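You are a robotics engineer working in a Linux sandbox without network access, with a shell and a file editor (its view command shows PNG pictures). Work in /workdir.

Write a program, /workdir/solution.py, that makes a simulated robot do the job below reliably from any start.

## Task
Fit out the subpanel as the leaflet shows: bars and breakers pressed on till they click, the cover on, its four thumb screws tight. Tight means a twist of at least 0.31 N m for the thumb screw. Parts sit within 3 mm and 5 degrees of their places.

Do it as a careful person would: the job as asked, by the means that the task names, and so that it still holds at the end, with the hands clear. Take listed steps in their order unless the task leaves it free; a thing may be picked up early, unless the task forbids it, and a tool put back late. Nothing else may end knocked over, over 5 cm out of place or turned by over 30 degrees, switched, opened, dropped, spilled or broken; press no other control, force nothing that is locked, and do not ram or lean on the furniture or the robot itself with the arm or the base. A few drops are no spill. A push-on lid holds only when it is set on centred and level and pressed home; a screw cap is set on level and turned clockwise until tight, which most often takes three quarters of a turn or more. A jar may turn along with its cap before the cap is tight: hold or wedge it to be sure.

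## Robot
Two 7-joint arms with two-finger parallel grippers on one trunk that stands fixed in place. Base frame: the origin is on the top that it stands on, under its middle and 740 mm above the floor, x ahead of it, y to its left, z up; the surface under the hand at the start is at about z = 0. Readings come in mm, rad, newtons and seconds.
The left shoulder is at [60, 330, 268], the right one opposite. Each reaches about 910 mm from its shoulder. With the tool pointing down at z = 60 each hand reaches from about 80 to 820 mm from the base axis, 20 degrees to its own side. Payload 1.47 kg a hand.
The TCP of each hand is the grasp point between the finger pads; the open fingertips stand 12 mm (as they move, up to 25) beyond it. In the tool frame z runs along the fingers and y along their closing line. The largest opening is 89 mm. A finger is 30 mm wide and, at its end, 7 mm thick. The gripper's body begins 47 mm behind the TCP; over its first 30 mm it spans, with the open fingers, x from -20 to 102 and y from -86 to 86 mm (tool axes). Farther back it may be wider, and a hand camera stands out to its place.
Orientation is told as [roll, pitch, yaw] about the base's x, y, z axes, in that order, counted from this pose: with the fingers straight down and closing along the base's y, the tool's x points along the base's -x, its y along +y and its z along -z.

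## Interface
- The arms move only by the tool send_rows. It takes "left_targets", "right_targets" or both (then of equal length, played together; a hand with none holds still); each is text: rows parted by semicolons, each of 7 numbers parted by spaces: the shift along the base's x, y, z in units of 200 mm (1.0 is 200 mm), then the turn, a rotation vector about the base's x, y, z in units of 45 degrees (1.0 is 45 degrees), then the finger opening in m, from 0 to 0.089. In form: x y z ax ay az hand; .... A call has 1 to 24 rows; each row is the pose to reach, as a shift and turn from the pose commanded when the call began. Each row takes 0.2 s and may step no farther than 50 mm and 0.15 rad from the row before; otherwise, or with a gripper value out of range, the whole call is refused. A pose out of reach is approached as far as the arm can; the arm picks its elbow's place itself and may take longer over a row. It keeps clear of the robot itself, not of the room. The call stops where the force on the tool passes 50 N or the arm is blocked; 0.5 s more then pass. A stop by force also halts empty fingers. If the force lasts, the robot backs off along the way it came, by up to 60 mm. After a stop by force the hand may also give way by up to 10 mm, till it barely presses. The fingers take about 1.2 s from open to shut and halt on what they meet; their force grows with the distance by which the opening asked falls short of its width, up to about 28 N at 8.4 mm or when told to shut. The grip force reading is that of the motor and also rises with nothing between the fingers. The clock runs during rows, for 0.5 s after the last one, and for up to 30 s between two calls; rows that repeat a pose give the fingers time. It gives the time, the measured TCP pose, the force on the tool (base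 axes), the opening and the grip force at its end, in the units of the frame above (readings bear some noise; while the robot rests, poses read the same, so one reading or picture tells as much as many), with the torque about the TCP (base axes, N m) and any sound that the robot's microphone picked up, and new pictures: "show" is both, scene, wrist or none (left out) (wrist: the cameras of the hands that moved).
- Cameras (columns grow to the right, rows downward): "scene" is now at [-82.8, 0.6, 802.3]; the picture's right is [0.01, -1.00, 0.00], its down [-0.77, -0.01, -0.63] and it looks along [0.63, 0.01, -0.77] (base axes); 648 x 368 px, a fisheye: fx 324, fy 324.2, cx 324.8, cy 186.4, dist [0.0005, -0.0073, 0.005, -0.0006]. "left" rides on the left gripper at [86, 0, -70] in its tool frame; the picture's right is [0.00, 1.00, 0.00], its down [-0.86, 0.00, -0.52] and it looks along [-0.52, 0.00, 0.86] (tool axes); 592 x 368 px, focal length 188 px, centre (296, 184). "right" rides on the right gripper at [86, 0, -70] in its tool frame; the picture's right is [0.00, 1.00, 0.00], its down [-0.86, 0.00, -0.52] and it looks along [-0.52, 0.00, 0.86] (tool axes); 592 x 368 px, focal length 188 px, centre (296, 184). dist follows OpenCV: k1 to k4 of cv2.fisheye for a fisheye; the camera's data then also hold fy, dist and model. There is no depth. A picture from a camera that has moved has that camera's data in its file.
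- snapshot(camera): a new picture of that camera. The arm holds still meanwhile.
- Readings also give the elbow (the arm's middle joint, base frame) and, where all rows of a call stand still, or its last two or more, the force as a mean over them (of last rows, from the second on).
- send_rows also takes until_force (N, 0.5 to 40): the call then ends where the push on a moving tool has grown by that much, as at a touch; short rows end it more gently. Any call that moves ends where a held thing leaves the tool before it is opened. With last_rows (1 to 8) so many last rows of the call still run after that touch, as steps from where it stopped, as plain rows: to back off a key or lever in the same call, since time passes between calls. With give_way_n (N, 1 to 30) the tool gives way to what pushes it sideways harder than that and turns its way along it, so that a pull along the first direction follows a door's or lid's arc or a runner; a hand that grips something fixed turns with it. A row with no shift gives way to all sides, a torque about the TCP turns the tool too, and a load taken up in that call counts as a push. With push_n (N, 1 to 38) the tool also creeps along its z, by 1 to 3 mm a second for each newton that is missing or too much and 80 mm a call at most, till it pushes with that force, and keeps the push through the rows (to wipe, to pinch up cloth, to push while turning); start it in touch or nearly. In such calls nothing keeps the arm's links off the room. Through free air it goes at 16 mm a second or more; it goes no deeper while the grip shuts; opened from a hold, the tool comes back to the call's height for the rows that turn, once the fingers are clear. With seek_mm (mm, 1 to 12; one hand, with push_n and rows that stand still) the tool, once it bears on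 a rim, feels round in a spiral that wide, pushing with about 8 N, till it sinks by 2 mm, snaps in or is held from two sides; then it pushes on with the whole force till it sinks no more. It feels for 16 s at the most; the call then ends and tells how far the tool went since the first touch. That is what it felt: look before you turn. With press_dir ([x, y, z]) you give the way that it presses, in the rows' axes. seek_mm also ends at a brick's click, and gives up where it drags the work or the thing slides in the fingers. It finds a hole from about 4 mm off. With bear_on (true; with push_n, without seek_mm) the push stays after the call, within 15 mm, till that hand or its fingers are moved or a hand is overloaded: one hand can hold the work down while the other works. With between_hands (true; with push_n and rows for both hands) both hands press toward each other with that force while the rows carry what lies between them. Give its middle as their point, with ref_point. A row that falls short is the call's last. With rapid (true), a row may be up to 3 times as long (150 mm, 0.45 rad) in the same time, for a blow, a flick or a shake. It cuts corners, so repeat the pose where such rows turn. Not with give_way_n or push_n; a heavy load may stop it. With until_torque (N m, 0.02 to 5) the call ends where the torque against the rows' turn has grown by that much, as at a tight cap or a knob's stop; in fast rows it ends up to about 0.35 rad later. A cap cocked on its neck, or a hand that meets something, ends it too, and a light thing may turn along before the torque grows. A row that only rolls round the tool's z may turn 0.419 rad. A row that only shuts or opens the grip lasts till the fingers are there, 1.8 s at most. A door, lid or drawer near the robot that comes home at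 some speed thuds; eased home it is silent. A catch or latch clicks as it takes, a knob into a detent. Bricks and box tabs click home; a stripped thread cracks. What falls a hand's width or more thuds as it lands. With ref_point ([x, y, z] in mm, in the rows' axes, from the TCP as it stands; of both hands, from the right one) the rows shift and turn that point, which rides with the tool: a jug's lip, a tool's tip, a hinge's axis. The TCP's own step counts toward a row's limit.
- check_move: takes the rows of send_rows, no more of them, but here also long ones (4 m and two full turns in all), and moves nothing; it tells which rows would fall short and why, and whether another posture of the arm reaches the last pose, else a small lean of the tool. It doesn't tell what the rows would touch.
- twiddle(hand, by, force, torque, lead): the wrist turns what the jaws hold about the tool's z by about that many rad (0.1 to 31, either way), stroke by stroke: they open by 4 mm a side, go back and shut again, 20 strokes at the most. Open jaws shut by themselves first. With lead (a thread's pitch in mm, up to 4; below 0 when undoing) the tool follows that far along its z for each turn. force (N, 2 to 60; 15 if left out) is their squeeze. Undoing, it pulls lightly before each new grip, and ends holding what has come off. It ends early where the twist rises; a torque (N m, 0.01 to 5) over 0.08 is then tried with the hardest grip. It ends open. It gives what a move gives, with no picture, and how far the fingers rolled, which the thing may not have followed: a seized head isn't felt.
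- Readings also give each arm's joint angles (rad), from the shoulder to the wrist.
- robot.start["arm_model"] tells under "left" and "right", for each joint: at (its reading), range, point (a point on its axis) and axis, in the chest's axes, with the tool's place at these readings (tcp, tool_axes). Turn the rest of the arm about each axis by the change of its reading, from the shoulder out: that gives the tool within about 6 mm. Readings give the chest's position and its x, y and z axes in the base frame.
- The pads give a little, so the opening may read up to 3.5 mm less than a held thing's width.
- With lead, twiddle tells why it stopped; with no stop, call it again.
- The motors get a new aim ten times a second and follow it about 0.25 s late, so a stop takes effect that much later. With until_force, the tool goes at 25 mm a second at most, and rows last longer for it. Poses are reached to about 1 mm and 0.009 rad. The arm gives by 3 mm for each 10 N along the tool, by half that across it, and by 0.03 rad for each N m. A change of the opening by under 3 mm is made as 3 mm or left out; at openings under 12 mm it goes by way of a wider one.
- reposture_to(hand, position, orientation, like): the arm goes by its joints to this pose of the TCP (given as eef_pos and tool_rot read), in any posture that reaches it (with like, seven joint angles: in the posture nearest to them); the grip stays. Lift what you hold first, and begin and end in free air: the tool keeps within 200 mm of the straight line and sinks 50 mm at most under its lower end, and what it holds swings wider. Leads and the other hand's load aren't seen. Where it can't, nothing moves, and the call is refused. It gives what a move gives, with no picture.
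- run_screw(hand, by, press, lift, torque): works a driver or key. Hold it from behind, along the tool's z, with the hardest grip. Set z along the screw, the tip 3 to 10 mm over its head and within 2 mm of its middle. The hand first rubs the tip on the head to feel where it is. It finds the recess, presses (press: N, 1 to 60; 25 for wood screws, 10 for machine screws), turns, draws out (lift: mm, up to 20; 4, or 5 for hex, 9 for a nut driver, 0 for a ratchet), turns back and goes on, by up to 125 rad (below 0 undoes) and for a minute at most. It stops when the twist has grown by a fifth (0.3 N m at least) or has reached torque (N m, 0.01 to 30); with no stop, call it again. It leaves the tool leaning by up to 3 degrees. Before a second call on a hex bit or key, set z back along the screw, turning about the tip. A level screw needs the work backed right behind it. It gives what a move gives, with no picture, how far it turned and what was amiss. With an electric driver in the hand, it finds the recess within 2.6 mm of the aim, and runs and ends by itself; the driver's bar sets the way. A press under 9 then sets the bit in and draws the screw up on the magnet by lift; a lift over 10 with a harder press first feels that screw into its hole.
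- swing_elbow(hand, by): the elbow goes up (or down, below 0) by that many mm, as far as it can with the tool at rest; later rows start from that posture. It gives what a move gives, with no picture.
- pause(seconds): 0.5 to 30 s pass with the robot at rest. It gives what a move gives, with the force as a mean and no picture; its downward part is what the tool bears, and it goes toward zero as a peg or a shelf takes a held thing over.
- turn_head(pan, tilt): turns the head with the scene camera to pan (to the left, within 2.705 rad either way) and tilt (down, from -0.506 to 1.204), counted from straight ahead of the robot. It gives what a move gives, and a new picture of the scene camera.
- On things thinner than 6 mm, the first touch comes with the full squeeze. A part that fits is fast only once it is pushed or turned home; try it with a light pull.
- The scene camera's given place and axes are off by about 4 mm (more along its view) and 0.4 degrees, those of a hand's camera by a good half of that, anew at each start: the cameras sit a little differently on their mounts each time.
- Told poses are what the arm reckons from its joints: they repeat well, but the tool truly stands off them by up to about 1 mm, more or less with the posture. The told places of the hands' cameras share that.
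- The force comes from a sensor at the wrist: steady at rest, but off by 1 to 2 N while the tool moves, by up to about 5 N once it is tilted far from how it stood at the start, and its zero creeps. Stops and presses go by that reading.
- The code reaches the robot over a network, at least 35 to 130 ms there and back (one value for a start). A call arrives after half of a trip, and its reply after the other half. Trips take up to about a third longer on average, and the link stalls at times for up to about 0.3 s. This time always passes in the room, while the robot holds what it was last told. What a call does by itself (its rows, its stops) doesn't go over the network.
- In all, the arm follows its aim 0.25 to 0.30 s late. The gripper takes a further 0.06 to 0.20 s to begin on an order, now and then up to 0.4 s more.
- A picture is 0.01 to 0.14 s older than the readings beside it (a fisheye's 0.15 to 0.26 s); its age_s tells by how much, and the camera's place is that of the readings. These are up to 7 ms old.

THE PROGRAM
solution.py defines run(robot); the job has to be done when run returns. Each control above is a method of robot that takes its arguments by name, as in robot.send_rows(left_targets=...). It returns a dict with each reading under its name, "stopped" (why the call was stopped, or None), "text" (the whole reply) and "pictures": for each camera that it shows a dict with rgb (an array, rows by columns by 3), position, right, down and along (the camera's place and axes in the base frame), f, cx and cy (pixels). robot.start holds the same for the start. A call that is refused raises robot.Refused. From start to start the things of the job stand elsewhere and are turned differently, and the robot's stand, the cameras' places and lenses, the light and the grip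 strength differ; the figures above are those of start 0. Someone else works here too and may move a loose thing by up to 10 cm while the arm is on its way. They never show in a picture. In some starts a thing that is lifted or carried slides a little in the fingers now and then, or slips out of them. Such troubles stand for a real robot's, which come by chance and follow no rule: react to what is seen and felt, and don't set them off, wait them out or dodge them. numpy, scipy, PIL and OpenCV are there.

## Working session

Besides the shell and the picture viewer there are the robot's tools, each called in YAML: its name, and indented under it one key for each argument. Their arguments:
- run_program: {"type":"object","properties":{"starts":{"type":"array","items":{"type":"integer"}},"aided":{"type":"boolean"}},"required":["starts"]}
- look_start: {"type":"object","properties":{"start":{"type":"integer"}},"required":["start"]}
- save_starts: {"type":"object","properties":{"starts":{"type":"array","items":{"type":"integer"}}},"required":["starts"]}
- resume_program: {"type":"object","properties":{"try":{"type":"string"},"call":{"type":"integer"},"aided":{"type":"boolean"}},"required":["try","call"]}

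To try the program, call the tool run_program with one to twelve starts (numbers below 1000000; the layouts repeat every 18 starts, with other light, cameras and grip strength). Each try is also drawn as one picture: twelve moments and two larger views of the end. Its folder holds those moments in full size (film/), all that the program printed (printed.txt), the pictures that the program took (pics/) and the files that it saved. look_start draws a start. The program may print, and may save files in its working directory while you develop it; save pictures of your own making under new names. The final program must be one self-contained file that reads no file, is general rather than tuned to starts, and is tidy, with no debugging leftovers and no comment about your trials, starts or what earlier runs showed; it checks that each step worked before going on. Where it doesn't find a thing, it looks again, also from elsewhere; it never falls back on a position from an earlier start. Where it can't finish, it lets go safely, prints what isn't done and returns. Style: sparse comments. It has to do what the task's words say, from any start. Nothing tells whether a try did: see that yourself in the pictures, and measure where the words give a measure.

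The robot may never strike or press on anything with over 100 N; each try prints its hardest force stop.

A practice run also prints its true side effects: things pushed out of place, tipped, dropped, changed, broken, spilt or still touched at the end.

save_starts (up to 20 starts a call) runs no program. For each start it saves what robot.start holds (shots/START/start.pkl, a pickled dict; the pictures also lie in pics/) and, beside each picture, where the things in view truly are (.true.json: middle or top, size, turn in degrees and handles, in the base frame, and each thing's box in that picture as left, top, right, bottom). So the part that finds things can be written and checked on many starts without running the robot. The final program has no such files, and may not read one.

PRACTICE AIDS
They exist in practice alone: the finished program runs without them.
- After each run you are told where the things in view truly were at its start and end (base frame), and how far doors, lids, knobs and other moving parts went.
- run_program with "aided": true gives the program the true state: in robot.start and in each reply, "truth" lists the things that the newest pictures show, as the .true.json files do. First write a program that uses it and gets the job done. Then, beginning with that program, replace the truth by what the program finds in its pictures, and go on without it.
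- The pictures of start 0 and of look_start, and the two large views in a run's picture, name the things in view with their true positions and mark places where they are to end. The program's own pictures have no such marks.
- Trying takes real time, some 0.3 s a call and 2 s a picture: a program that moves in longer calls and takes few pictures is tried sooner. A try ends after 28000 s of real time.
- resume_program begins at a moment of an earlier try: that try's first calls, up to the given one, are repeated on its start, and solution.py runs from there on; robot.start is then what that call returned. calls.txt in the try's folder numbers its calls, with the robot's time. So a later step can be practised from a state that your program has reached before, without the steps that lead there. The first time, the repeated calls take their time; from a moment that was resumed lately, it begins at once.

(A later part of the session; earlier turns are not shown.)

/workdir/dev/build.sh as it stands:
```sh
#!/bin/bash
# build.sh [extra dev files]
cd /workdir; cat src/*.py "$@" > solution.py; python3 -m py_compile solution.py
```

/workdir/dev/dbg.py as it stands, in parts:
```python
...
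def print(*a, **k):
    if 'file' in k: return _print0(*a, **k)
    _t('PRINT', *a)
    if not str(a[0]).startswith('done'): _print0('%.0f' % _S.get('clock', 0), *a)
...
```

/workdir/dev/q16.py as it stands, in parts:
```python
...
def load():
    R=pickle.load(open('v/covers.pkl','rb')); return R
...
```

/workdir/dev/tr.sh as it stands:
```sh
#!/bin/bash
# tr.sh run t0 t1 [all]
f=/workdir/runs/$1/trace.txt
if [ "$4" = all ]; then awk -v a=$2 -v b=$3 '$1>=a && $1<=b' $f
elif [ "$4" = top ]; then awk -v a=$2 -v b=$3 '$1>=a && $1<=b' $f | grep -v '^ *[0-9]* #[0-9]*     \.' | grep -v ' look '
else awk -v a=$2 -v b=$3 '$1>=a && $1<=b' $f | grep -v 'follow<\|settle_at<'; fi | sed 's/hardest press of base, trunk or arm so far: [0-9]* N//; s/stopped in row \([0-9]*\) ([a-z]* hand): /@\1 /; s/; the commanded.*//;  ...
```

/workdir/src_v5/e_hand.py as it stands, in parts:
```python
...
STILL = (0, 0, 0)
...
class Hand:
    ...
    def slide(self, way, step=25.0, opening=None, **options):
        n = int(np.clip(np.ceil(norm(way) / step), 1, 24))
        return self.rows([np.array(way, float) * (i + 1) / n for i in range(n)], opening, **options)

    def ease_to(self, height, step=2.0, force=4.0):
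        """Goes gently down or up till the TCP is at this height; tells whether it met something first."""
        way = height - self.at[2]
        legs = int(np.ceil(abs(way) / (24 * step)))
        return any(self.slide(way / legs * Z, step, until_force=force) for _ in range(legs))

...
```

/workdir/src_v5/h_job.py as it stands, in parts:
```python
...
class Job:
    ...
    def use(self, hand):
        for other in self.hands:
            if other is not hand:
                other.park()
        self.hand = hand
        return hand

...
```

```bash
cd /workdir && dev/tr.sh 043_start207 1590 1700 all | cut -c1-200 | sed 's/hardest press.*N//' | head -60
```

```text
1590 #632  l tighten [578.3 128.5 91.7] ln [0 0] yaw 159 F [ 0 -0.2 -1 ] op 37.1 fingers rolled: 1.571 strokes: 2 J [ 15 26 7 106 -5 48 3]
1594 #633  l tighten [578.5 128.7 92 ] ln [0 0] yaw -111 F [ 0.1 -0.2 -1.3] op 37.1 J [ 28 26 -8 106 5 48 87]
1602 #634  l tighten [578.2 128.8 92 ] ln [0 0] yaw 159 F [ 0 -0.2 -1.2] op 37.1 fingers rolled: 1.571 strokes: 2 J [ 14 26 8 106 -4 48 3]
1605 #635  l tighten [578.9 129.6 91.5] ln [0 0] yaw -111 F [ 0.1 -0.2 -1 ] op 37.1 J [ 28 26 -8 107 5 48 87]
1613 #636  l tighten [578.3 128.8 91.2] ln [0 0] yaw 159 F [ 0 -0.2 -0.7] op 36.3 fingers rolled: 1.571 strokes: 2 J [ 14 25 8 107 -4 47 3]
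1617 #637  l tighten [578.3 128.5 91.4] ln [ 0 0] yaw -111 F [ 0.2 -0.2 -0.8] op 36.3 J [ 28 26 -8 107 4 48 87]
1629 #638  l tighten [578 128.4 91.1] ln [0 0] yaw -120 F [ 0.3 -0.5 -0.7] T [ 70 60 -10] op 37.1 fingers rolled: 0.017 strokes: 2 stopped: the twist at the wrist rose to the torque asked fo
1630 #639  l grip<tighten [578 128.4 91.1] ln [0 0] yaw -120 F [ 0.2 -0.4 -0.7] op 37.1 J [ 27 26 -6 106 3 48 79]
1631 #640  l rise<tighten [577.9 128.4 128.2] ln [ 0 0] yaw -120 F [ 0.2 -0.3 -1.1] op 37.1 J [ 27 22 -6 105 3 53 79]
1633 #641  l swing<travel<view_from<refind_box [476.1 -20.5 240 ] ln [ 0 0] yaw 180 F [ 0.1 -0.4 -1.3] op 37.1 J [ 57 14 -19 98 5 69 37]
1635 #642  l grip<travel<view_from<refind_box [476.3 -20.4 239.7] ln [ 0 0] yaw 180 F [ 0.3 -0.3 -1 ] op 88.9 J [ 57 15 -19 98 5 69 37]
1635 #643 look 84 l view_from<refind_box<tighten
1635 #643 fit track_box d [-77.3 -74 0 ] turn [ 0 0 16.4] m 0.84
1635 #643 PRINT done: thumb screw 3
1635 #643 INSTALL screw [-83 148 51]
1638 #644  l swing<travel<view_from<close_views [664.4 491.7 130.2] ln [0 0] yaw -180 F [ 0.1 -0.3 -0.9] op 88.9 J [ 8 40 -31 83 22 64 -27]
1638 #645 look 85 l view_from<close_views<inspect<refind
1641 #646  l swing<travel<view_from<close_views [664.3 490.8 129.6] ln [0 0] yaw 90 F [-0.1 -0.4 -0.9] op 88.9 J [ 8 40 -32 83 22 64 -118]
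1641 #647 look 86 l view_from<close_views<inspect<refind
1641 #647 found screw 2 [('0.62', '[674.2 494.3 28.2] tilt 180 yaw 179.8')] cpu 0
1641 #647 INSPECT screw [673.7 493.4 14.1] -> [674.2 494.3 28.2] tilt 180 yaw 179.8 cpu 0
1641 #647 PLAN screw [674.2 494.3 28.2] tilt 180 yaw 179.8 -> [476 330.5 30.3] tilt 90 yaw 15.0 left cost 161 w 5 op 17 rel 15 g [ 0 -17.8 -11.3] leans 30 60 cpu 2.7
1646 #648  l swing<travel<pick<bring_nearer [658.4 490.3 143.2] ln [15 4] yaw 91 F [ 0.2 -1 -1 ] op 88.9 J [ 8 36 -23 85 -3 62 -99]
1647 #649  l swing<travel<pick<bring_nearer [673.9 476.1 132.6] ln [30 0] yaw 90 F [-0.2 -1.5 -1.1] op 88.9 J [ 12 37 -21 89 -22 56 -83]
1649 #650  l grip<travel<pick<bring_nearer [674.1 476 132.7] ln [30 0] yaw 90 F [-0.3 -1.6 -0.9] op 16.8 J [ 12 37 -21 89 -22 56 -83]
1651 #651  l ease_to<travel<pick<bring_nearer [674.4 476.7 84.2] ln [30 0] yaw 90 F [-0.4 -1.5 -0.8] op 16.8 J [ 11 41 -20 90 -22 51 -80]
1651 #652 look 87 l pick<bring_nearer
1651 #652 fit pick d [-0.5 -0.4 0 ] turn [ 0 0 0] m 0.65
1652 #653  l swing<pick<bring_nearer [674 475.2 81.3] ln [30 0] yaw 90 F [-0.3 -1.5 -0.8] op 16.8 J [ 11 41 -20 90 -22 50 -80]
1657 #654  l ease_to<pick<bring_nearer [673.7 476.3 39.3] ln [30 0] yaw 90 F [-0.2 -1.6 -1 ] op 16.8 J [ 10 45 -20 90 -23 46 -78]
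1659 #655  l grip<pick<bring_nearer [673.7 476.3 39.3] ln [30 0] yaw 90 F [-0.5 -1.7 -1 ] op 4.7 J [ 10 45 -20 90 -23 46 -78]
1662 #656  l ease_to<draw_out<lift<bring_nearer [674 476.4 53.7] ln [30 0] yaw 90 F [-0.2 -1.7 -1.2] op 4.7 J [ 10 44 -20 90 -23 48 -79]
1664 #657  l rise<lift<bring_nearer [674.1 475.4 125.9] ln [30 0] yaw 90 F [-0.3 -1.8 -1 ] T [290 -50 -40] op 0.0 heard: thud, thud @7 the held thing left the tool
1664 #657 PRINT screw: it slipped out of the fingers; trying again
1664 #657 LET GO
1664 #658  l rise<let_go [673.9 475.8 132.9] ln [30 0] yaw 90 F [-0.2 -1.6 -1 ] op 0.0 heard: thud J [ 11 37 -19 89 -23 56 -82]
1666 #659  l swing<travel<view_from<close_views [657.9 489.5 143.3] ln [15 4] yaw 91 F [ 0.1 -1.6 -1 ] op 0.0 J [ 7 36 -23 85 -3 62 -99]
1667 #660  l swing<travel<view_from<close_views [664.7 490.3 130.1] ln [ 0 0] yaw 90 F [ 0.1 -0.3 -1 ] op 0.0 J [ 9 40 -32 83 22 63 -118]
1669 #661  l grip<travel<view_from<close_views [664.6 490.4 130 ] ln [ 0 0] yaw 90 F [ 0.2 -0.5 -1.1] op 88.5 J [ 9 40 -32 83 22 63 -118]
1669 #662 look 88 l view_from<close_views<inspect<refind
1672 #663  l swing<travel<view_from<close_views [664.2 490.8 129.8] ln [0 0] yaw -180 F [ 0 -0.4 -1.3] op 88.5 J [ 8 40 -32 83 22 64 -27]
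1672 #664 look 89 l view_from<close_views<inspect<refind
1672 #664 found screw 2 [] cpu 0
1676 #665  l swing<travel<view_from<close_views [664 490.7 130.2] ln [0 0] yaw -30 F [ 0.4 -0.4 -1.2] op 88.5 J [ 8 39 -32 83 22 63 123]
1676 #666 look 90 l view_from<close_views<inspect<refind
1679 #667  l swing<travel<view_from<close_views [664.5 490.3 130.1] ln [0 0] yaw -120 F [ 0.3 -0.4 -1.1] op 88.5 J [ 7 39 -29 83 20 63 33]
1679 #668 look 91 l view_from<close_views<inspect<refind
1679 #668 found screw 4 [] cpu 1
1679 #668 INSPECT screw [674.1 493 14.1] -> None cpu 2
1682 #669  l swing<travel<view_from<survey [451.8 303.7 200.2] ln [0 0] yaw 180 F [-0.3 -0.5 -0.9] op 88.5 J [ 25 -14 -21 135 -6 58 8]
1682 #670 look 92 l view_from<survey<refind<locate
1684 #671  l swing<travel<view_from<survey [591.8 433.4 189.5] ln [0 0] yaw -180 F [-0.2 -0.4 -1.1] op 88.5 J [ 9 17 -22 104 7 61 -16]
1684 #672 look 93 l view_from<survey<refind<locate
1687 #673  l swing<travel<view_from<survey [592.1 194.8 189.7] ln [ 0 0] yaw -180 F [ 0.2 -0.5 -1.1] op 88.5 J [ 32 18 -20 102 7 61 10]
1687 #674 look 94 l view_from<survey<refind<locate
1690 #675  l swing<travel<view_from<survey [622 243.5 190.2] ln [0 0] yaw 90 F [ 0.3 -0.6 -1 ] op 88.5 J [ 23 21 -17 96 7 63 -86]
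1690 #676 look 95 l view_from<survey<refind<locate
1690 #676 found screw 4 [] cpu 4
1690 #676 SURVEY cpu 4 board [512.4 304.3 0 ] tilt 0 yaw 0.1
1690 #676 HUNT screw
```

```bash
cd /workdir && cat > dev/q19.py <<'EOF'
import sys,re,glob,pickle,numpy as np
np.set_printoptions(precision=1,suppress=True,linewidth=200)
rows=[]
pos=lambda l: np.array(re.search(r'\[(.*?)\]',l).group(1).split(),float)
for run in sorted(glob.glob('runs/03[035]_start*')+glob.glob('runs/04[03]_start*')):
    try: L=pickle.load(open(run+'/log.pkl','rb'))
    except Exception: continue
    T=open(run+'/trace.txt').read().splitlines(); kind=None; look=None
    for n,l in enumerate(T):
        m=re.search(r'PLAN (\w+)',l)
        if m: kind=m.group(1); look=None
        if kind!='screw': continue
        m=re.search(r'look (\d+) . aim',l)
        if m: look=int(m.group(1))
        if look is not None and 'ease_to<arrived' in l and 'ease_to<feel_in' in T[n-1]:
            at=pos(l); t=pos(T[n-1])[2]-10
            p=L[look]; sc=[s for s in p['truth'] if 'screw' in s['name'] and 64<s['foot_top_z'][0]<80]
            if sc:
                tip=sc[0]['foot_top_z'][0]-(p['tool'][2,3]-at[2])
                nxt=' '.join(T[n:n+16]); bad='thud' in nxt or 'hold nothing' in nxt
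                rows.append((run[5:],l[:10],round(at[2]-t,1),round(tip-51,1),'TOUCH' in l,'seek' in T[n+1],bad))
            look=None
a=np.array([(r[2],r[3]) for r in rows]); print(len(a))
e=np.arange(-2,6.1,.5)
H=np.histogram2d(a[:,0].clip(-1.9,5.9),a[:,1].clip(-1.9,5.9),[e,e])[0].astype(int)
print('rows: own estimate, cols: truth', e[:-1])
for k,h in zip(e,H): print(f'{k:5.1f}',' '.join(f'{v:3d}' if v else '  .' for v in h))
for r in rows:
    if r[-1] or (r[3]>1.5 and r[2]<2.3) or not r[4]: print(*r)
EOF
python3 dev/q19.py; dev/tr.sh 043_start206 745 850 all | grep -v 'look\|fit\|found\|swing' | cut -c1-140 | sed -n '5,60p' | grep -i 'draw_out\|PRINT\|grip<pick\|PLAN' | cut -c1-150
```

```text
283
rows: own estimate, cols: truth [-2.  -1.5 -1.  -0.5  0.   0.5  1.   1.5  2.   2.5  3.   3.5  4.   4.5  5.   5.5]
 -2.0   .   .   .   2   1   1   .   .   .   .   .   .   .   .   .   .
 -1.5   .   .   .   2   4   1   .   .   .   .   .   .   .   .   .   .
 -1.0   .   .   .   6  17   2   .   .   .   .   .   .   .   .   .   .
 -0.5   .   .   .  10  23   7   1   .   .   1   .   .   .   .   .   .
  0.0   .   .   1  20  22   8   .   .   .   .   .   .   .   .   .   .
  0.5   .   .   .  13  14   5   .   1   .   1   .   .   1   .   .   .
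  1.0   .   .   .   1   1   2   2   1   .   .   .   .   .   .   .   .
  1.5   .   .   .   .   2   .   2   .   .   .   1   1   .   .   .   .
  2.0   .   .   .   .   1   .   .   .   .   4   3   .   .   .   .   .
  2.5   .   .   .   .   1   1   .   1   1   1   5   3   1   2   .   .
  3.0   .   .   .   .   .   .   .   .   .   2   8   3   3   2   .   .
  3.5   .   .   .   .   .   .   .   .   .   1   3   6   3   5   .   .
  4.0   .   .   .   .   .   .   .   .   .   2   1   7   5   3   3   .
  4.5   .   .   .   .   .   .   .   .   .   .   1   .   4   4   3   .
  5.0   .   .   .   .   .   .   .   .   .   .   .   .   .   1   1   .
  5.5   .   .   .   .   .   .   .   .   .   .   .   1   2   1   3   4
030_start118 1625 #714  0.9 4.4 True False False
030_start137  988 #489  0.7 1.8 True False False
033_start160 1068 #530  2.2 2.5 True True False
035_start172 1832 #747  0.6 2.5 True False False
035_start178 2010 #832  -0.3 2.9 True False True
040_start1010 1560 #712  1.3 1.6 True False False
040_start202  866 #432  -0.5 0.4 False False False
040_start204  875 #490  2.2 2.7 True False True
043_start206 1421 #618  1.6 3.3 True True False
043_start208 1256 #590  2.0 3.0 True True False
043_start208 1868 #769  -1.2 0.7 False True False
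043_start212 1472 #639  1.6 3.7 True True False
043_start216 1742 #720  2.2 2.8 True True False
 762 #404  r grip<pick<bring_nearer [411.6 28.5 90.9] ln [0 0] yaw -135 F [-0.9 -0.2 -0.4] op 24.8 J [ 63 17 -18 120 7 44 -5]
 764 #405  r ease_to<draw_out<lift<bring_nearer [411.6 28.5 90.9] ln [0 0] yaw -135 F [-0.4 -0.2 -0.8] T [100 -30 20] op 24.8 @3 TOUCH
 764 #406  r draw_out<lift<bring_nearer [411.6 28.5 90.9] ln [0 0] yaw -135 F [-1.4 -1.2 1.7] op 24.8 J [ 63 17 -17 120 7 44 -5]
 766 #407  r ease_to<draw_out<lift<bring_nearer [411.6 28.5 90.9] ln [0 0] yaw -135 F [-0.4 -0.2 -0.8] T [110 -60 20] op 24.8 @5 TOUCH
 767 #408  r draw_out<lift<bring_nearer [411.6 28.5 90.9] ln [0 0] yaw -135 F [-1.2 -1.2 1.6] op 24.8 J [ 62 17 -17 120 7 44 -5]
 768 #409  r ease_to<draw_out<lift<bring_nearer [411.6 28.5 90.9] ln [0 0] yaw -135 F [-0.3 -0.2 -0.9] T [100 -60 10] op 24.8 @5 TOUCH
 769 #410  r draw_out<lift<bring_nearer [411.6 28.5 90.9] ln [0 0] yaw -135 F [-1 -1.1 1.5] op 24.8 J [ 62 17 -17 120 7 44 -5]
 771 #411  r ease_to<draw_out<lift<bring_nearer [411.6 28.5 90.9] ln [0 0] yaw -135 F [-0.1 -0.2 -0.7] T [ 90 -40 0] op 24.8 @6 TOUCH
 772 #412  r draw_out<lift<bring_nearer [411.7 28.5 90.9] ln [0 0] yaw -135 F [-3 -1.5 2.3] op 24.8 J [ 62 17 -17 120 7 44 -5]
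 772 #412 PRINT screw: it sticks where it is; trying again
 786 #422 PLAN screw [411.7 28.3 50.1] tilt 0 yaw -149.5 -> [ 580.3 -267.9 51 ] tilt 0 yaw -149.5 right cost 0 w 25 op 37 rel 35 g [0 0 39.8
 800 #428  r grip<pick<bring_nearer [412.2 27.8 90.8] ln [ 0 0] yaw 105 F [ 0.6 0 -0.1] op 24.8 J [ 66 18 -21 120 9 44 113]
 801 #429  r ease_to<draw_out<lift<bring_nearer [412.2 27.8 90.8] ln [ 0 0] yaw 105 F [ 0.2 -0.5 -0.4] T [130 -10 -10] op 24.8 @3 TOUCH
 802 #430  r draw_out<lift<bring_nearer [412.3 27.8 90.8] ln [ 0 0] yaw 105 F [-1 -1 2.1] op 24.8 J [ 66 18 -21 120 9 44 113]
 804 #431  r ease_to<draw_out<lift<bring_nearer [412.2 27.8 90.8] ln [ 0 0] yaw 105 F [ 0.1 -0.1 -0.4] T [ 90 -20 10] op 24.8 @5 TOUCH
 804 #432  r draw_out<lift<bring_nearer [412.2 27.8 90.8] ln [ 0 0] yaw 105 F [-0.9 -1 2.1] op 24.8 J [ 66 18 -21 120 9 44 113]
 806 #433  r ease_to<draw_out<lift<bring_nearer [412.2 27.8 90.8] ln [ 0 0] yaw 105 F [ 0.1 0 -0.5] T [ 90 -40 10] op 24.8 @6 TOUCH
 807 #434  r draw_out<lift<bring_nearer [412.2 27.8 90.8] ln [ 0 0] yaw 105 F [ 1.7 -0.8 1.4] op 24.8 J [ 66 18 -21 120 9 44 114]
 808 #435  r ease_to<draw_out<lift<bring_nearer [412.2 27.8 90.8] ln [ 0 0] yaw 105 F [ 1.4 -0.3 -0.2] T [120 -20 10] op 24.8 @5 TOUCH
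 809 #436  r draw_out<lift<bring_nearer [412.2 27.8 90.8] ln [ 0 0] yaw 105 F [ 0 -1.2 1.8] op 24.8 J [ 66 18 -21 120 9 44 113]
 809 #436 PRINT screw: it sticks where it is; trying again
 824 #446 PLAN screw [411.5 28.3 50.3] tilt 0 yaw -149.5 -> [ 580.2 -267.8 51 ] tilt 0 yaw 0.5 right cost 0 w 25 op 37 rel 35 g [0 0 39.8] l
 836 #452  r grip<pick<bring_nearer [412.3 28.8 90 ] ln [0 0] yaw -30 F [ 1.8 1.9 -0.8] op 24.8 J [ 62 18 -17 120 8 43 -110]
 837 #453  r ease_to<draw_out<lift<bring_nearer [412.1 28.5 90.1] ln [0 0] yaw -30 F [-0.3 -0.1 -0.6] T [ 70 -70 0] op 24.8 @3 TOUCH
 838 #454  r draw_out<lift<bring_nearer [412 28.4 90.1] ln [ 0 0] yaw -30 F [ 1.7 1.6 -0.4] op 24.8 J [ 62 18 -17 120 8 43 -110]
 840 #455  r ease_to<draw_out<lift<bring_nearer [410.5 27.2 103 ] ln [0 0] yaw -30 F [-0.1 -0.4 -0.6] op 24.8 J [ 62 16 -18 120 7 45 -110]
```

```bash
cd /workdir && grep -c 'screw: it sticks' runs/0[34]*/trace.txt | grep -v ':0'; cat dev/state.py | head -40; cat > dev/z3.py <<'EOF'


def _run0(robot):
    job = Job(robot)
    hand = job.use(job.right) if False else job.right
    hand.asked = 0
    for turn in (0, 5, 10, 20, 40):
        if turn:
            hand.rows([STILL] * 5, yaw=turn)
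        z = hand.at[2]
        stuck = hand.ease_to(z + 14, 1.5, 8)
        print("turn", turn, "stuck", stuck, hand.at[2] - z)
        if not stuck:
            break
        hand.slide(-Z * 0.5)
EOF
sed -n 448,452p runs/043_start210/calls.txt | cut -c1-160; dev/build.sh dev/dbg.py dev/z3.py
```

```text
runs/030_start124/trace.txt:2
runs/030_start136/trace.txt:1
runs/033_start156/trace.txt:1
runs/033_start160/trace.txt:1
runs/035_start161/trace.txt:1
runs/035_start173/trace.txt:1
runs/035_start174/trace.txt:1
runs/035_start175/trace.txt:1
runs/035_start176/trace.txt:1
runs/035_start177/trace.txt:1
runs/038_start170/trace.txt:1
runs/043_start206/trace.txt:2
runs/043_start210/trace.txt:15


import base64 as _b64
def restore(robot):
    job = Job(robot); _S.update(job.shared)
    s = _pk.loads(_b64.b64decode(b'gASVHA4AAAAAAAB9lCiMBGNhbGyUTa0CjANib3iUjBZudW1weS5fY29yZS5tdWx0aWFycmF5lIwMX3JlY29uc3RydWN0lJOUjAVudW1weZSMB25kYXJyYXmUk5RLAIWUQwFilIeUUpQoSwFLBEsEhpRoBowFZHR5cGWUk5SMAmY4lImIh5RSlChLA4wBPJROTk5K/////0r/////SwB0lGKJQ4DrSnES7P/vP9aaJ38z23E/AAAAAAAAAABmFYa3ESp/QNiaJ38z23G/60pxEuz/7z8AAAAAAAAAAPMJOhMBAF7AAAAAAAAAAAAAAAAAAAAAAP///////+8/AAAAAAAAIL0AAAAAAAAAAAAAAAAAAAAAAAAAAAAAAAAAAAAAAADwP5R0lGKMBWJvYXJklGgFaAhLAIWUaAqHlFKUKEsBSwRLBIaUaBKJQ4ASGCNa+v/vP0RFvhwiA2O/AAAAAAAAAAAz2SHNts19QERFvhwiA2M/EhgjWvr/7z8AAAAAAAAAAEyfWH+0FGlAAAAAAAAAAAAAAAAAAAAAAAAAAAAAAPA/AAAAAAAAAAAAAAAAAAAAAAAAAAAAAAAAAAAAAAAAAAAAAAAAAADwP5R0lGKMBWNvdmVylGgFaAhLAIWUaAqHlFKUKEsBSwRLBIaUaBKJQ4DpSnES7P/vv2KbJ38z23G/AAAAAAAAAABkFYa3ESp/QGabJ38z23E/6kpxEuz/778AAAAAAAAAAPQJOhMBAF7AAAAAAAAAAAAAAAAAAAAAAP7//////+8/MjMzMzOzS0AAAAAAAAAAAAAAAAAAAAAAAAAAAAAAAAAAAAAAAADwP5R0lGKMBGhhbmSUjARsZWZ0lIwEbGVuc5RdlChoBWgISwCFlGgKh5RSlChLAUsKhZRoEolDUEitTOTvxQFAlxmAIyFR8r8yFzkIRub4v66oRQ/J9na/iMACAvpPWb+0jXItbwZZv6xI7JutUlE/Mj+eIWiiSb/+e6oALEzLPxiT5IxsvsY/lHSUYmgFaAhLAIWUaAqHlFKUKEsBSwqFlGgSiUNQZ1QOtEnttL+ZEqSidyDHvySmb4uWguC/OF5a2p+4Wz8wJ17NkXxcv7sBmfJnZiK/KaUNwlP9NT/3f9X4PFYRv+HMUA8G99U/avTKtsOrxj+UdJRiZYwEZ2FpbpRdlChoBWgISwCFlGgKh5RSlChLAUsDhZRoEolDGAAAAOC/mO0/AAAAYEPu7j8AAABAx/DwP5R0lGJoBWgISwCFlGgKh5RSlChLAUsDhZRoEolDGAAAAKBzj+4/AAAAIMpl7j8AAACAXVDvP5R0lGJljAVsb29zZZRdlIwGZml0dGVklF2UKIwGc2lsdmVylGgFaAhLAIWUaAqHlFKUKEsBSwRLBIaUaBKJQ4DrSnES7P/vP9aaJ38z23E/AAAAAAAAAADWgPsMOK16QNiaJ38z23G/60pxEuz/7z8AAAAAAAAAAA4pz3rxq1LAAAAAAAAAAAAAAAAAAAAAAP///////+8/kZmZmZmZPUAAAAAAAAAAAAAAAAAAAAAAAAAAAAAAAAAAAAAAAADwP5R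0lGKGlIwGY29wcGVylGgFaAhLAIWUaAqHlFKUKEsBSwRLBIaUaBKJQ4DrSnES7P/vP9aaJ38z23E/AAAAAAAAAACijRGndeOBQNiaJ38z23G/60pxEuz/7z8AAAAAAAAAAAxyoMJPqmTAAAAAAAAAAAAAAAAAAAAAAP///////+8/kZmZmZmZPUAAAAAAAAAAAAAAAAAAAAAAAAAAAAAAAAAAAAAAAADwP5R0lGKGlIwFd2hpdGWUaAVoCEsAhZRoCoeUUpQoSwFLBEsEhpRoEolDgOtKcRLs/+8/1ponfzPbcT8AAAAAAAAAADO1SQq6LH9A2JonfzPbcb/rSnES7P/vPwAAAAAAAAAADlFWm6B5VMAAAAAAAAAAAAAAAAAAAAAA////////7z9VZmZmZmYsQAAAAAAAAAAAAAAAAAAAAAAAAAAAAAAAAAAAAAAAAPA/lHSUYoaUaFdoBWgISwCFlGgKh5RSlChLAUsESwSGlGgSiUOA60pxEuz/7z/Wmid/M9txPwAAAAAAAAAAnHXCZGknf0DYmid/M9txv+tKcRLs/+8/AAAAAAAAAABp4Y7FMMNjwAAAAAAAAAAAAAAAAAAAAAD////////vP1VmZmZmZixAAAAAAAAAAAAAAAAAAAAAAAAAAAAAAAAAAAAAAAAA8D+UdJRihpSMBWdyZWVulGgFaAhLAIWUaAqHlFKUKEsBSwRLBIaUaBKJQ4DrSnES7P/vP9aaJ38z23E/AAAAAAAAAABHa3yF+yJ/QNiaJ38z23G/60pxEuz/7z8AAAAAAAAAAIT7IdQrs2vAAAAAAAAAAAAAAAAAAAAAAP///////+8/VWZmZmZmLEAAAAAAAAAAAAAAAAAAAAAAAAAAAAAAAAAAAAAAAADwP5R0lGKGlIwDcmVklGgFaAhLAIWUaAqHlFKUKEsBSwRLBIaUaBKJQ4DrSnES7P/vP9aaJ38z23E/AAAAAAAAAAAUC0DYoyV/QNiaJ38z23G/60pxEuz/7z8AAAAAAAAAABAfMJj772bAAAAAAAAAAAAAAAAAAAAAAP///////+8/VWZmZmZmLEAAAAAAAAAAAAAAAAAAAAAAAAAAAAAAAAAAAAAAAADwP5R0lGKGlGhuaAVoCEsAhZRoCoeUUpQoSwFLBEsEhpRoEolDgOtKcRLs/+8/1ponfzPbcT8AAAAAAAAAACPgRPEuKX9A2JonfzPbcb/rSnES7P/vPwAAAAAAAAAAy6Pt8mWWYMAAAAAAAAAAAAAAAAAAAAAA////////7z9VZmZmZmYsQAAAAAAAAAAAAAAAAAAAAAAAAAAAAAAAAAAAAAAAAPA/lHSUYoaUaG5oBWgISwCFlGgKh5RSlChLAUsESwSGlGgSiUOA60pxEuz/7z/Wmid/M9txPwAAAAAAAAAAQIpOI0Uwf0DYmid/M9txv+tKcRLs/+8/AAAAAAAAAAAOakVD1Rk/wAAAAAAAAAAAAAAAAAAAAAD////////vP1VmZmZmZixAAAAAAAAAAAAAAAAAAAAAAAAAAAAAAAAAAAAAAAAA8D+UdJRihpSMBGJsdWWUaAVoCEsAhZRoCoeUUpQoSwFLBEsEhpRoEolDgOtKcRLs/+8/1ponfzPbcT8AAAAAAAAAAKpKx330Kn9A2JonfzPbcb/rSnES7P/vPwAAAAAAAAAAUMyYQDbTWsAAAAAAAAAAAAAAAAAAAAAA////////7z9VZmZmZmYsQAAAAAAAAAAAAAAAAAAAAAAAAAAAAAAAAAAAAAAAAPA/lHSUYoaUaIRoBWgISwCFlGgKh5RSlChLAUsESwSGlGgSiUOA60pxEuz/7z/Wmid/M9txPwAAAAAAAAAAuR/Mln8uf0DYmid/M9txv+tKcRLs/+8/AAAAAAAAAACPqyfsFUBMwAAAAAAAAAAAAAAAAAAAAAD////////vP1VmZmZmZixAAAAAAAAAAAAAAAAAAAAAAAAAAAAAAAAAAAAAAAAA8D+UdJRihpRohGgFaAhLAIWUaAqHlFKUKEsBSwRLBIaUaBKJQ4DrSnES7P/vP9aaJ38z23E/AAAAAAAAAADJ9NCvCjJ/QNiaJ38z23G/60pxEuz/7z8AAAAAAAAAAPXz7bj6zRbAAAAAAAAAAAAAAAAAAAAAAP///////+8/VWZmZmZmLEAAAAAAAAAAAAAAAAAAAAAAAAAAAAAAAAAAAAAAAADwP5R0lGKGlIwFc2NyZXeUaAVoCEsAhZRoCoeUUpQoSwFLBEsEhpRoEolDgOtKcRLs/+8/1ponfzPbcT8AAAAAAAAAABP4XuHdJ4JA2JonfzPbcb/rSnES7P/vPwAAAAAAAAAA/HvVk8TFcMAAAAAAAAAAAAAAAAAAAAAA////////7z/7///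//39JQAAAAAAAAAAAAAAAAAAAAAAAAAAAAAAAAAAAAAAAAPA/lHSUYoaUaJpoBWgISwCFlGgKh5RSlChLAUsESwSGlGgSiUOA60pxEuz/7z/Wmid/M9txPwAAAAAAAAAA2zTDOMLveUDYmid/M9txv+tKcRLs/+8/AAAAAAAAAABOCHFwMLpwwAAAAAAAAAAAAAAAAAAAAAD////////vP/v/////f0lAAAAAAAAAAAAAAAAAAAAAAAAAAAAAAAAAAAAAAAAA8D+UdJRihpRommgFaAhLAIWUaAqHlFKUKEsBSwRLBIaUaBKJQ4DrSnES7P/vP9aaJ38z23E/AAAAAAAAAAD4eiSbMDKCQNiaJ38z23G/60pxEuz/7z8AAAAAAAAAAD41QG3+ojtAAAAAAAAAAAAAAAAAAAAAAP///////+8/+/////9/SUAAAAAAAAAAAAAAAAAAAAAAAAAAAAAAAAAAAAAAAADwP5R0lGKGlGWMBHdoYXSUjAdpbnNwZWN0lIwEa2luZJRomowFcG9pbnSUaAVoCEsAhZRoCoeUUpQoSwFLA4WUaBKJQxjyde7MIf9+QF5dKLHa8V1AI7+bL6XOP0CUdJRijAVndWVzc5RoBWgISwCFlGgKh5RSlChLAUsESwSGlGgSiUOAiSrT8Rs1ij8XPrtHUv/vP2dxSfazp1a/Tm3iqHH/fkDqdkn+Tf/vv2dOOHlOM4o/KS1LvHc2ZL/ZtCWxFPRdQM8yVNfwEGS/cftpWaQrVz9O64Sc9//vP6j6PUgPtTFAAAAAAAAAAAAAAAAAAAAAAAAAAAAAAAAAAAAAAAAA8D+UdJRijARsb29rlEtedS4='))
    job.box, job.board, job.cover = s['box'], s['board'], s['cover']
    job.board_home = job.board[:3, 3]
    for h, lens, gain in zip(job.hands, s['lens'], s['gain']):
        h.lens[:], h.gain[:], h.asked = lens, gain, h.opening
    job.hand = job.left if s['hand'] == 'left' else job.right
    job.fitted = [Part(k, T) for k, T in s['fitted']]
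    for k, T, sure, failed in s['loose']:
        job.loose.append(Part(k, T)); job.loose[-1].sure = sure
    job.shared['latched'] = sum(p.kind != 'screw' for p in job.fitted)
    return job
448 823.3 s reposture_to
449 828.3 s send_rows
450 829.8 s send_rows
451 831.1 s send_rows
452 831.9 s send_rows
```

resume_program:
  try: "043_start210"
  call: 450
  aided: true

```text
start 210: the program ran to its end; ended at 836 s after 4 calls; force stops 0; side effects: cover screw0 is still touched; picture: runs/044_start210/film.png
truly, at the start (base frame, mm): dead front cover middle [518.0, -424.0, 37.0], turned -61.0 degrees; double breaker middle [394.0, 384.0, 51.0], turned 90.0 degrees; plug-on breaker middle [509.0, 188.0, 51.0], turned 90.0 degrees; plug-on breaker middle [509.0, 404.0, 51.0], turned 90.0 degrees; plug-on breaker middle [394.0, 188.0, 51.0], turned 90.0 degrees; plug-on breaker middle [509.0, 242.0, 51.0], turned 90.0 degrees; plug-on breaker middle [394.0, 251.0, 51.0], turned 90.0 degrees; plug-on breaker middle [509.0, 350.0, 51.0], turned 90.0 degrees; plug-on breaker middle [509.0, 296.0, 51.0], turned 90.0 degrees; plug-on breaker middle [394.0, 314.0, 51.0], turned 90.0 degrees; neutral bar middle [658.0, 388.0, 24.0], turned 86.0 degrees; ground bar middle [650.0, 161.0, 22.0], turned 81.0 degrees; thumb screw middle [594.0, 206.0, 21.0], turned 90.0 degrees; thumb screw middle [594.0, 266.0, 21.0], turned 90.0 degrees; thumb screw middle [594.0, 326.0, 21.0], turned 90.0 degrees; thumb screw middle [567.0, 502.0, 12.0], turned 138.0 degrees
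truly, at the end (base frame, mm): dead front cover middle [498.0, -20.0, 74.0], turned -90.0 degrees; double breaker middle [497.0, -121.0, 47.0], turned 90.0 degrees; plug-on breaker middle [497.0, -83.0, 47.0], turned 90.0 degrees; plug-on breaker middle [497.0, -58.0, 47.0], turned 90.0 degrees; plug-on breaker middle [497.0, -32.0, 47.0], turned 90.0 degrees; plug-on breaker middle [497.0, -7.0, 47.0], turned 90.0 degrees; plug-on breaker middle [498.0, 18.0, 47.0], turned 90.0 degrees; plug-on breaker middle [498.0, 95.0, 47.0], turned 90.0 degrees; plug-on breaker middle [498.0, 69.0, 47.0], turned 90.0 degrees; plug-on breaker middle [498.0, 44.0, 47.0], turned 90.0 degrees; neutral bar middle [426.0, 26.0, 36.0], turned -90.0 degrees; ground bar middle [571.0, -65.0, 36.0], turned 89.0 degrees; thumb screw middle [414.0, -167.0, 79.0], turned 15.0 degrees; thumb screw middle [594.0, 266.0, 21.0], turned 90.0 degrees; thumb screw middle [594.0, 326.0, 21.0], turned 90.0 degrees; thumb screw middle [567.0, 502.0, 12.0], turned 138.0 degrees
831 turn 0 stuck True 0.0
836 turn 5 stuck False 13.5
end 836.3 calls 4 pics 0 cpu 1
```

```bash
cd /workdir && f(){ dev/tr.sh $1 $2 $3 all | sed 's/J \[.*\]//; s/hardest press.*N//; s/<bring_nearer//; s/tool went since the first touch//; s/the commanded pose.*//' | grep -v 'look \|rise<\|travel<' | cut -c1-170; echo; }; f 043_start216 148 200; f 043_start208 195 245
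```

```text
 151 #90 in_hand d [0.1 0 0 ] turn [0 -0.2 0 ] m 0.51
 152 #91  l swing<aim<put [ 571.3 -152.9 90.8] ln [-8 0] yaw 90 F [ 0.1 -0.5 -0.4] op 12.0 
 154 #92  l ease_to<feel_in<put [ 571.7 -152.5 66.8] ln [-8 0] yaw 90 F [ 0 -0.5 -0.9] op 12.0 
 155 #93  l ease_to<arrived<feel_in<put [ 571.6 -152.8 64.3] ln [-8 0] yaw 90 F [0 0.2 0 ] T [100 20 0] op 12.0 @4 TOUCH
 173 #94  l seek<feel_in<put [ 571 -152.2 59.5] ln [-8 -1] yaw 90 F [11.6 1.1 2.2] op 12.0 the left : [-0.9, 0.3, -0.2] J [ 51 55 -16 66 21 57 -58
 174 #95  l grip<release<put [ 571.1 -152 59.4] ln [-8 -1] yaw 90 F [-0.3 -0.2 0 ] op 17.2 
 184 #101  l ease_to<press_on<press_home [ 571.7 -165.8 72.5] ln [0 0] yaw 90 F [ 0.1 -0.3 1.3] T [20 20 10] op 0.0 @12 TOUCH
 185 #102  l press_on<press_home [ 571.6 -165 102.9] ln [0 0] yaw 90 F [ 0.1 -0.5 0.2] op 0.0 
 185 #102 PRINT copper: it does not sit in its place; trying again
 185 #102 LET GO
 191 #106 fit track_box d [75.3 75.5 0 ] turn [ 0 0 16] m 0.81

 197 #100  l ease_to<pick [688.3 148 28.8] ln [-7 0] yaw 88 F [-0.6 0.3 -0.2] op 24.0 
 198 #101  l grip<pick [688.3 147.9 29 ] ln [-7 0] yaw 88 F [-0.6 0.3 0 ] op 12.0 
 201 #102  l ease_to<draw_out<lift [688.4 148 43 ] ln [-7 0] yaw 88 F [-0.4 0.2 -0.9] op 12.0 
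 208 #106 in_hand d [-0.4 0 1.3] turn [0 0.1 0 ] m 0.85
 209 #107  l swing<aim<put [ 571.2 -135.7 91.8] ln [-8 0] yaw 90 F [-0.7 0.3 -0.6] op 12.0 
 211 #108  l ease_to<feel_in<put [ 571.4 -135.7 69.1] ln [-8 0] yaw 90 F [-0.3 0.1 -0.3] op 12.0 
 214 #109  l ease_to<arrived<feel_in<put [ 571.5 -135.3 60.3] ln [-8 0] yaw 90 F [-0.7 -0.1 0.5] T [ 50 -70 20] op 12.0 @12 TOUCH
 216 #110  l grip<release<put [ 571.5 -135.2 60.2] ln [-8 0] yaw 90 F [-0.5 -0.3 -0.1] op 16.8 
 226 #115  l ease_to<press_on<press_home [ 571.6 -164.6 65.1] ln [0 0] yaw 90 F [-1.3 0.8 2.9] op 0.0 
 227 #116  l press_on<press_home [ 572.1 -163.9 91.9] ln [0 0] yaw 90 F [-0.3 -0.3 -0.4] op 0.0 
 227 #116 PRINT copper: it does not sit in its place; trying again
 227 #116 LET GO
 233 #120 fit track_box d [74.2 74.8 0 ] turn [ 0 0 16] m 0.82
 242 #125 found copper 2 [('0.85', '[ 570.8 -164.5 31.2] tilt 1 yaw -0.1')] cpu 1
 242 #125 INSPECT copper [ 570.8 -164.3 35.4] -> [ 570.8 -164.5 31.2] tilt 1 yaw -0.1 cpu 1
 242 #125 PLAN copper [ 570.8 -164.5 31.2] tilt 1 yaw -0.1 -> [ 570.8 -164.3 29.6] tilt 0 yaw -0.0 right cost 50 w 12 op 18 rel 17 g [ 0 0 24] leans 1 0 cpu 1.9
```

```bash
cd /workdir && f(){ dev/tr.sh $1 $2 $3 all | sed 's/J \[.*\]//; s/hardest press.*N//; s/<bring_nearer//; s/tool went since the first touch//; s/the commanded pose.*//' | grep -v 'look \|rise<\|travel<' | cut -c1-170; echo; }; f 043_start208 360 400; f 043_start214 205 300
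```

```text
 360 #191  l ease_to<feel_in<put [ 497.1 -157.9 124.4] ln [0 0] yaw -90 F [-0.7 0.1 -1.2] op 44.0 
 364 #192  l ease_to<arrived<feel_in<put [ 497.2 -157.8 100.2] ln [0 0] yaw -90 F [-0.8 0.5 -1.2] op 44.0 
 369 #193  l ease_to<arrived<feel_in<put [ 497.8 -157.9 77.9] ln [0 0] yaw -90 F [-0.5 0 0.6] T [-10 -80 10] op 44.0 @18 TOUCH
 370 #194  l grip<release<put [ 497.8 -157.9 77.8] ln [0 0] yaw -90 F [-0.5 0.1 0.2] op 54.5 
 381 #199  l ease_to<press_on<press_home [ 478.1 -158.3 93.4] ln [0 0] yaw -180 F [-1.6 1 3.4] op 0.0 
 382 #200  l press_on<press_home [ 478.3 -158.1 120.6] ln [0 0] yaw -180 F [-0.4 0.2 0.1] op 0.0 
 382 #200 PRINT white: it does not sit in its place; trying again
 382 #200 LET GO
 387 #204 fit track_box d [74.6 75.3 0 ] turn [ 0 0 15.9] m 0.88
 392 #208 found white 2 [('0.69', '[ 497.7 -157.7 15.3] tilt 0 yaw -0.1')] cpu 0
 392 #208 INSPECT white [ 496.6 -157.4 46.4] -> [ 497.7 -157.7 15.3] tilt 0 yaw -0.1 cpu 1
 392 #208 PLAN white [ 497.7 -157.7 15.3] tilt 0 yaw -0.1 -> [ 496.6 -157.4 14.2] tilt 0 yaw -0.1 right cost 4 w 44 op 56 rel 54 g [ 0 0 63.9] leans 0 0 cpu 1.0
 400 #213 fit pick d [-0.7 0.2 0 ] turn [ 0 0 -0.4] m 0.67

 209 #102 in_hand d [ 0.5 0 0.3] turn [0 0 0] m 0.53
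 210 #103  l swing<aim<put [426.3 -69.1 84.1] ln [-37 0] yaw 90 F [0.1 0 0.3] op 11.9 
 212 #104  l ease_to<feel_in<put [426.3 -68.5 61.2] ln [-37 0] yaw 90 F [-0.3 1 0.6] op 11.9 
 214 #105  l ease_to<arrived<feel_in<put [426.4 -68.2 56.7] ln [-37 0] yaw 90 F [-0.6 1 1.1] T [-30 -20 -10] op 11.9 @8 TOUCH
 231 #106  l seek<feel_in<put [425.5 -68.1 56.3] ln [-38 -1] yaw 91 F [-1.5 1.9 8.3] op 11.9 the left : [-0.9, 0.1, -0.4] J [ 56 22 -14 125 85 31 
 241 #107  l seek<feel_in<put [425.3 -66.8 56.3] ln [-38 0] yaw 90 F [-0.7 -0.9 2.2] T [ 40 0 -20] op 11.9 the left : [-0.5, 1.5, 0.0] @2 it sank 
 244 #108  l ease_to<draw_out<put [425.4 -66.4 70.1] ln [-38 0] yaw 90 F [-0.3 -0.1 0.3] op 11.9 
 245 #109  l ease_to<put [425.2 -66.7 83.7] ln [-38 0] yaw 90 F [ 0 -0.1 0 ] op 11.9 
 245 #110 in_hand d [0.2 0 0.1] turn [0 0 0] m 0.69
 246 #111  l swing<aim<put [425.9 -67.6 83.8] ln [-38 0] yaw 90 F [-0.4 -0.2 0.4] op 11.9 
 248 #112  l ease_to<feel_in<put [425.9 -67.9 61.7] ln [-38 0] yaw 90 F [-1.1 0.5 1.5] op 11.9 
 249 #113  l ease_to<arrived<feel_in<put [425.7 -67.7 61.2] ln [-38 0] yaw 90 F [-0.8 0.2 0.7] T [ 50 20 -30] op 11.9 @3 TOUCH
 258 #114  l seek<feel_in<put [424.5 -66.8 56.3] ln [-38 0] yaw 90 F [-0.2 0.4 2.1] T [ 10 60 -20] op 11.9 the left : [-1.0, 0.8, -4.9] @2 it sank
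 275 #115  l seek<feel_in<put [424.4 -66.7 56 ] ln [-39 -1] yaw 90 F [ 0.1 -0.5 5.6] op 11.9 the left : [-0.2, 0.6, -0.3] J [ 55 22 -14 126 86 31 
 278 #116  l ease_to<draw_out<put [422.7 -66.6 68.1] ln [-39 -1] yaw 90 F [-0.3 0.3 0 ] op 11.9 
 280 #117  l ease_to<put [422.5 -67 84.7] ln [-39 -1] yaw 90 F [0 0.1 0.1] op 11.9 
 283 #119  l swing<travel [510.9 170.3 158.1] ln [-40 8] yaw 169 F [0 0.2 0.4] op 11.9 
 284 #120  l swing<travel [484.6 304.6 168.3] ln [-44 12] yaw -149 F [-0.2 -0.1 0 ] op 11.9 
 285 #121  l swing<travel [420.9 417.9 157.5] ln [-51 14] yaw -105 F [ 0.2 0.7 -0.2] op 11.9 
 289 #122  l ease_to<travel [420.8 417 73 ] ln [-51 14] yaw -105 F [-0.2 0.2 0.2] op 11.9 
 291 #123  l ease_to<feel_in [420.9 416.8 60.6] ln [-51 14] yaw -105 F [0 0.2 0.6] op 11.9 
 293 #124  l ease_to<arrived<feel_in [420.8 416.7 53 ] ln [-51 14] yaw -105 F [-0.8 -0.3 3.4] op 11.9 
 294 #125  l grip<release [420.9 416.8 52 ] ln [-51 14] yaw -105 F [0 0.2 1.1] op 24.1 
 294 #125 PRINT silver: it does not go into its place; trying again
 294 #125 LET GO
```

```bash
cd /workdir && cat > dev/q20.py <<'EOF'
import re,glob,numpy as np,collections
pos=lambda l: np.array(re.search(r'\[(.*?)\]',l).group(1).split(),float)
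R=collections.defaultdict(list)
for run in sorted(glob.glob('runs/03[035]_start*')+glob.glob('runs/04[03]_start*')):
    T=open(run+'/trace.txt').read().splitlines()
    for n,l in enumerate(T):
        if ' ease_to<press_on' in l:
            prev=[p for p in T[n-3:n] if 'ease_to<travel<press_on' in p or 'swing<travel<press_on' in p]
            if not prev: continue
            t=pos(prev[-1])[2]-16; z=pos(l)[2]
            ok='does not sit' not in ' '.join(T[n:n+3])
            kind='bar' if z<82 else 'brk'
            R[kind].append((z-t,z,'TOUCH' in l,ok,run[5:],l[:11]))
for k,v in R.items():
    d=np.array([r[0] for r in v]); z=np.array([r[1] for r in v])
    print(k,len(v),np.histogram(d.clip(-4.9,6.9),np.arange(-5,7.1,1))[0],'z',np.percentile(z,[1,10,50,90,99]))
    for r in v:
        if not r[3]: print('   ',round(r[0],1),*r[1:])
EOF
python3 dev/q20.py; grep -n "tip_reach" src/c_models.py src/a_geom.py src/b_shape.py src/d_view.py | head -3; grep -n -A4 "def tip_reach" src/*.py; grep -n "BAR_TOP\|BREAKER_TOP" src/c_models.py
```

```text
bar 112 [ 0  0  0  0  1  9 64 34  3  0  0  1] z [65.966 67.21  67.7   68.2   68.789]
    -0.6 65.1 False False 043_start208  226 #115  
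    6.1 72.5 True False 043_start216  184 #101  
brk 522 [  0   0   0   0   8  61 324 120   9   0   0   0] z [94.4   95.2   95.7   96.2   96.779]
    -0.6 93.4 False False 043_start208  381 #199  
src/a_geom.py:101:def tip_reach(opening):
src/d_view.py:56:        tip, half = tip_reach(self.opening), self.opening / 2
src/a_geom.py:101:def tip_reach(opening):
src/a_geom.py-102-    """How far the fingertips stand beyond the TCP."""
src/a_geom.py-103-    return float(np.interp(opening, [0, 12, 25, 44, 60, 75, 89], [24.4, 25.2, 25.3, 23.9, 21.2, 17.3, 12.3]))
src/a_geom.py-104-
src/a_geom.py-105-
15:BAR_TOP = 12.1
18:BREAKER_TOP = 55.6
69:    s.block((-21.8, -12.2 - wide, 39.8), (21.8, 12.2 + wide, BREAKER_TOP), weight=1.5)
71:    s.block((2.4, -5.6 - wide, BREAKER_TOP), (8.6, 5.6 + wide, 64.5), weight=1.5)
```

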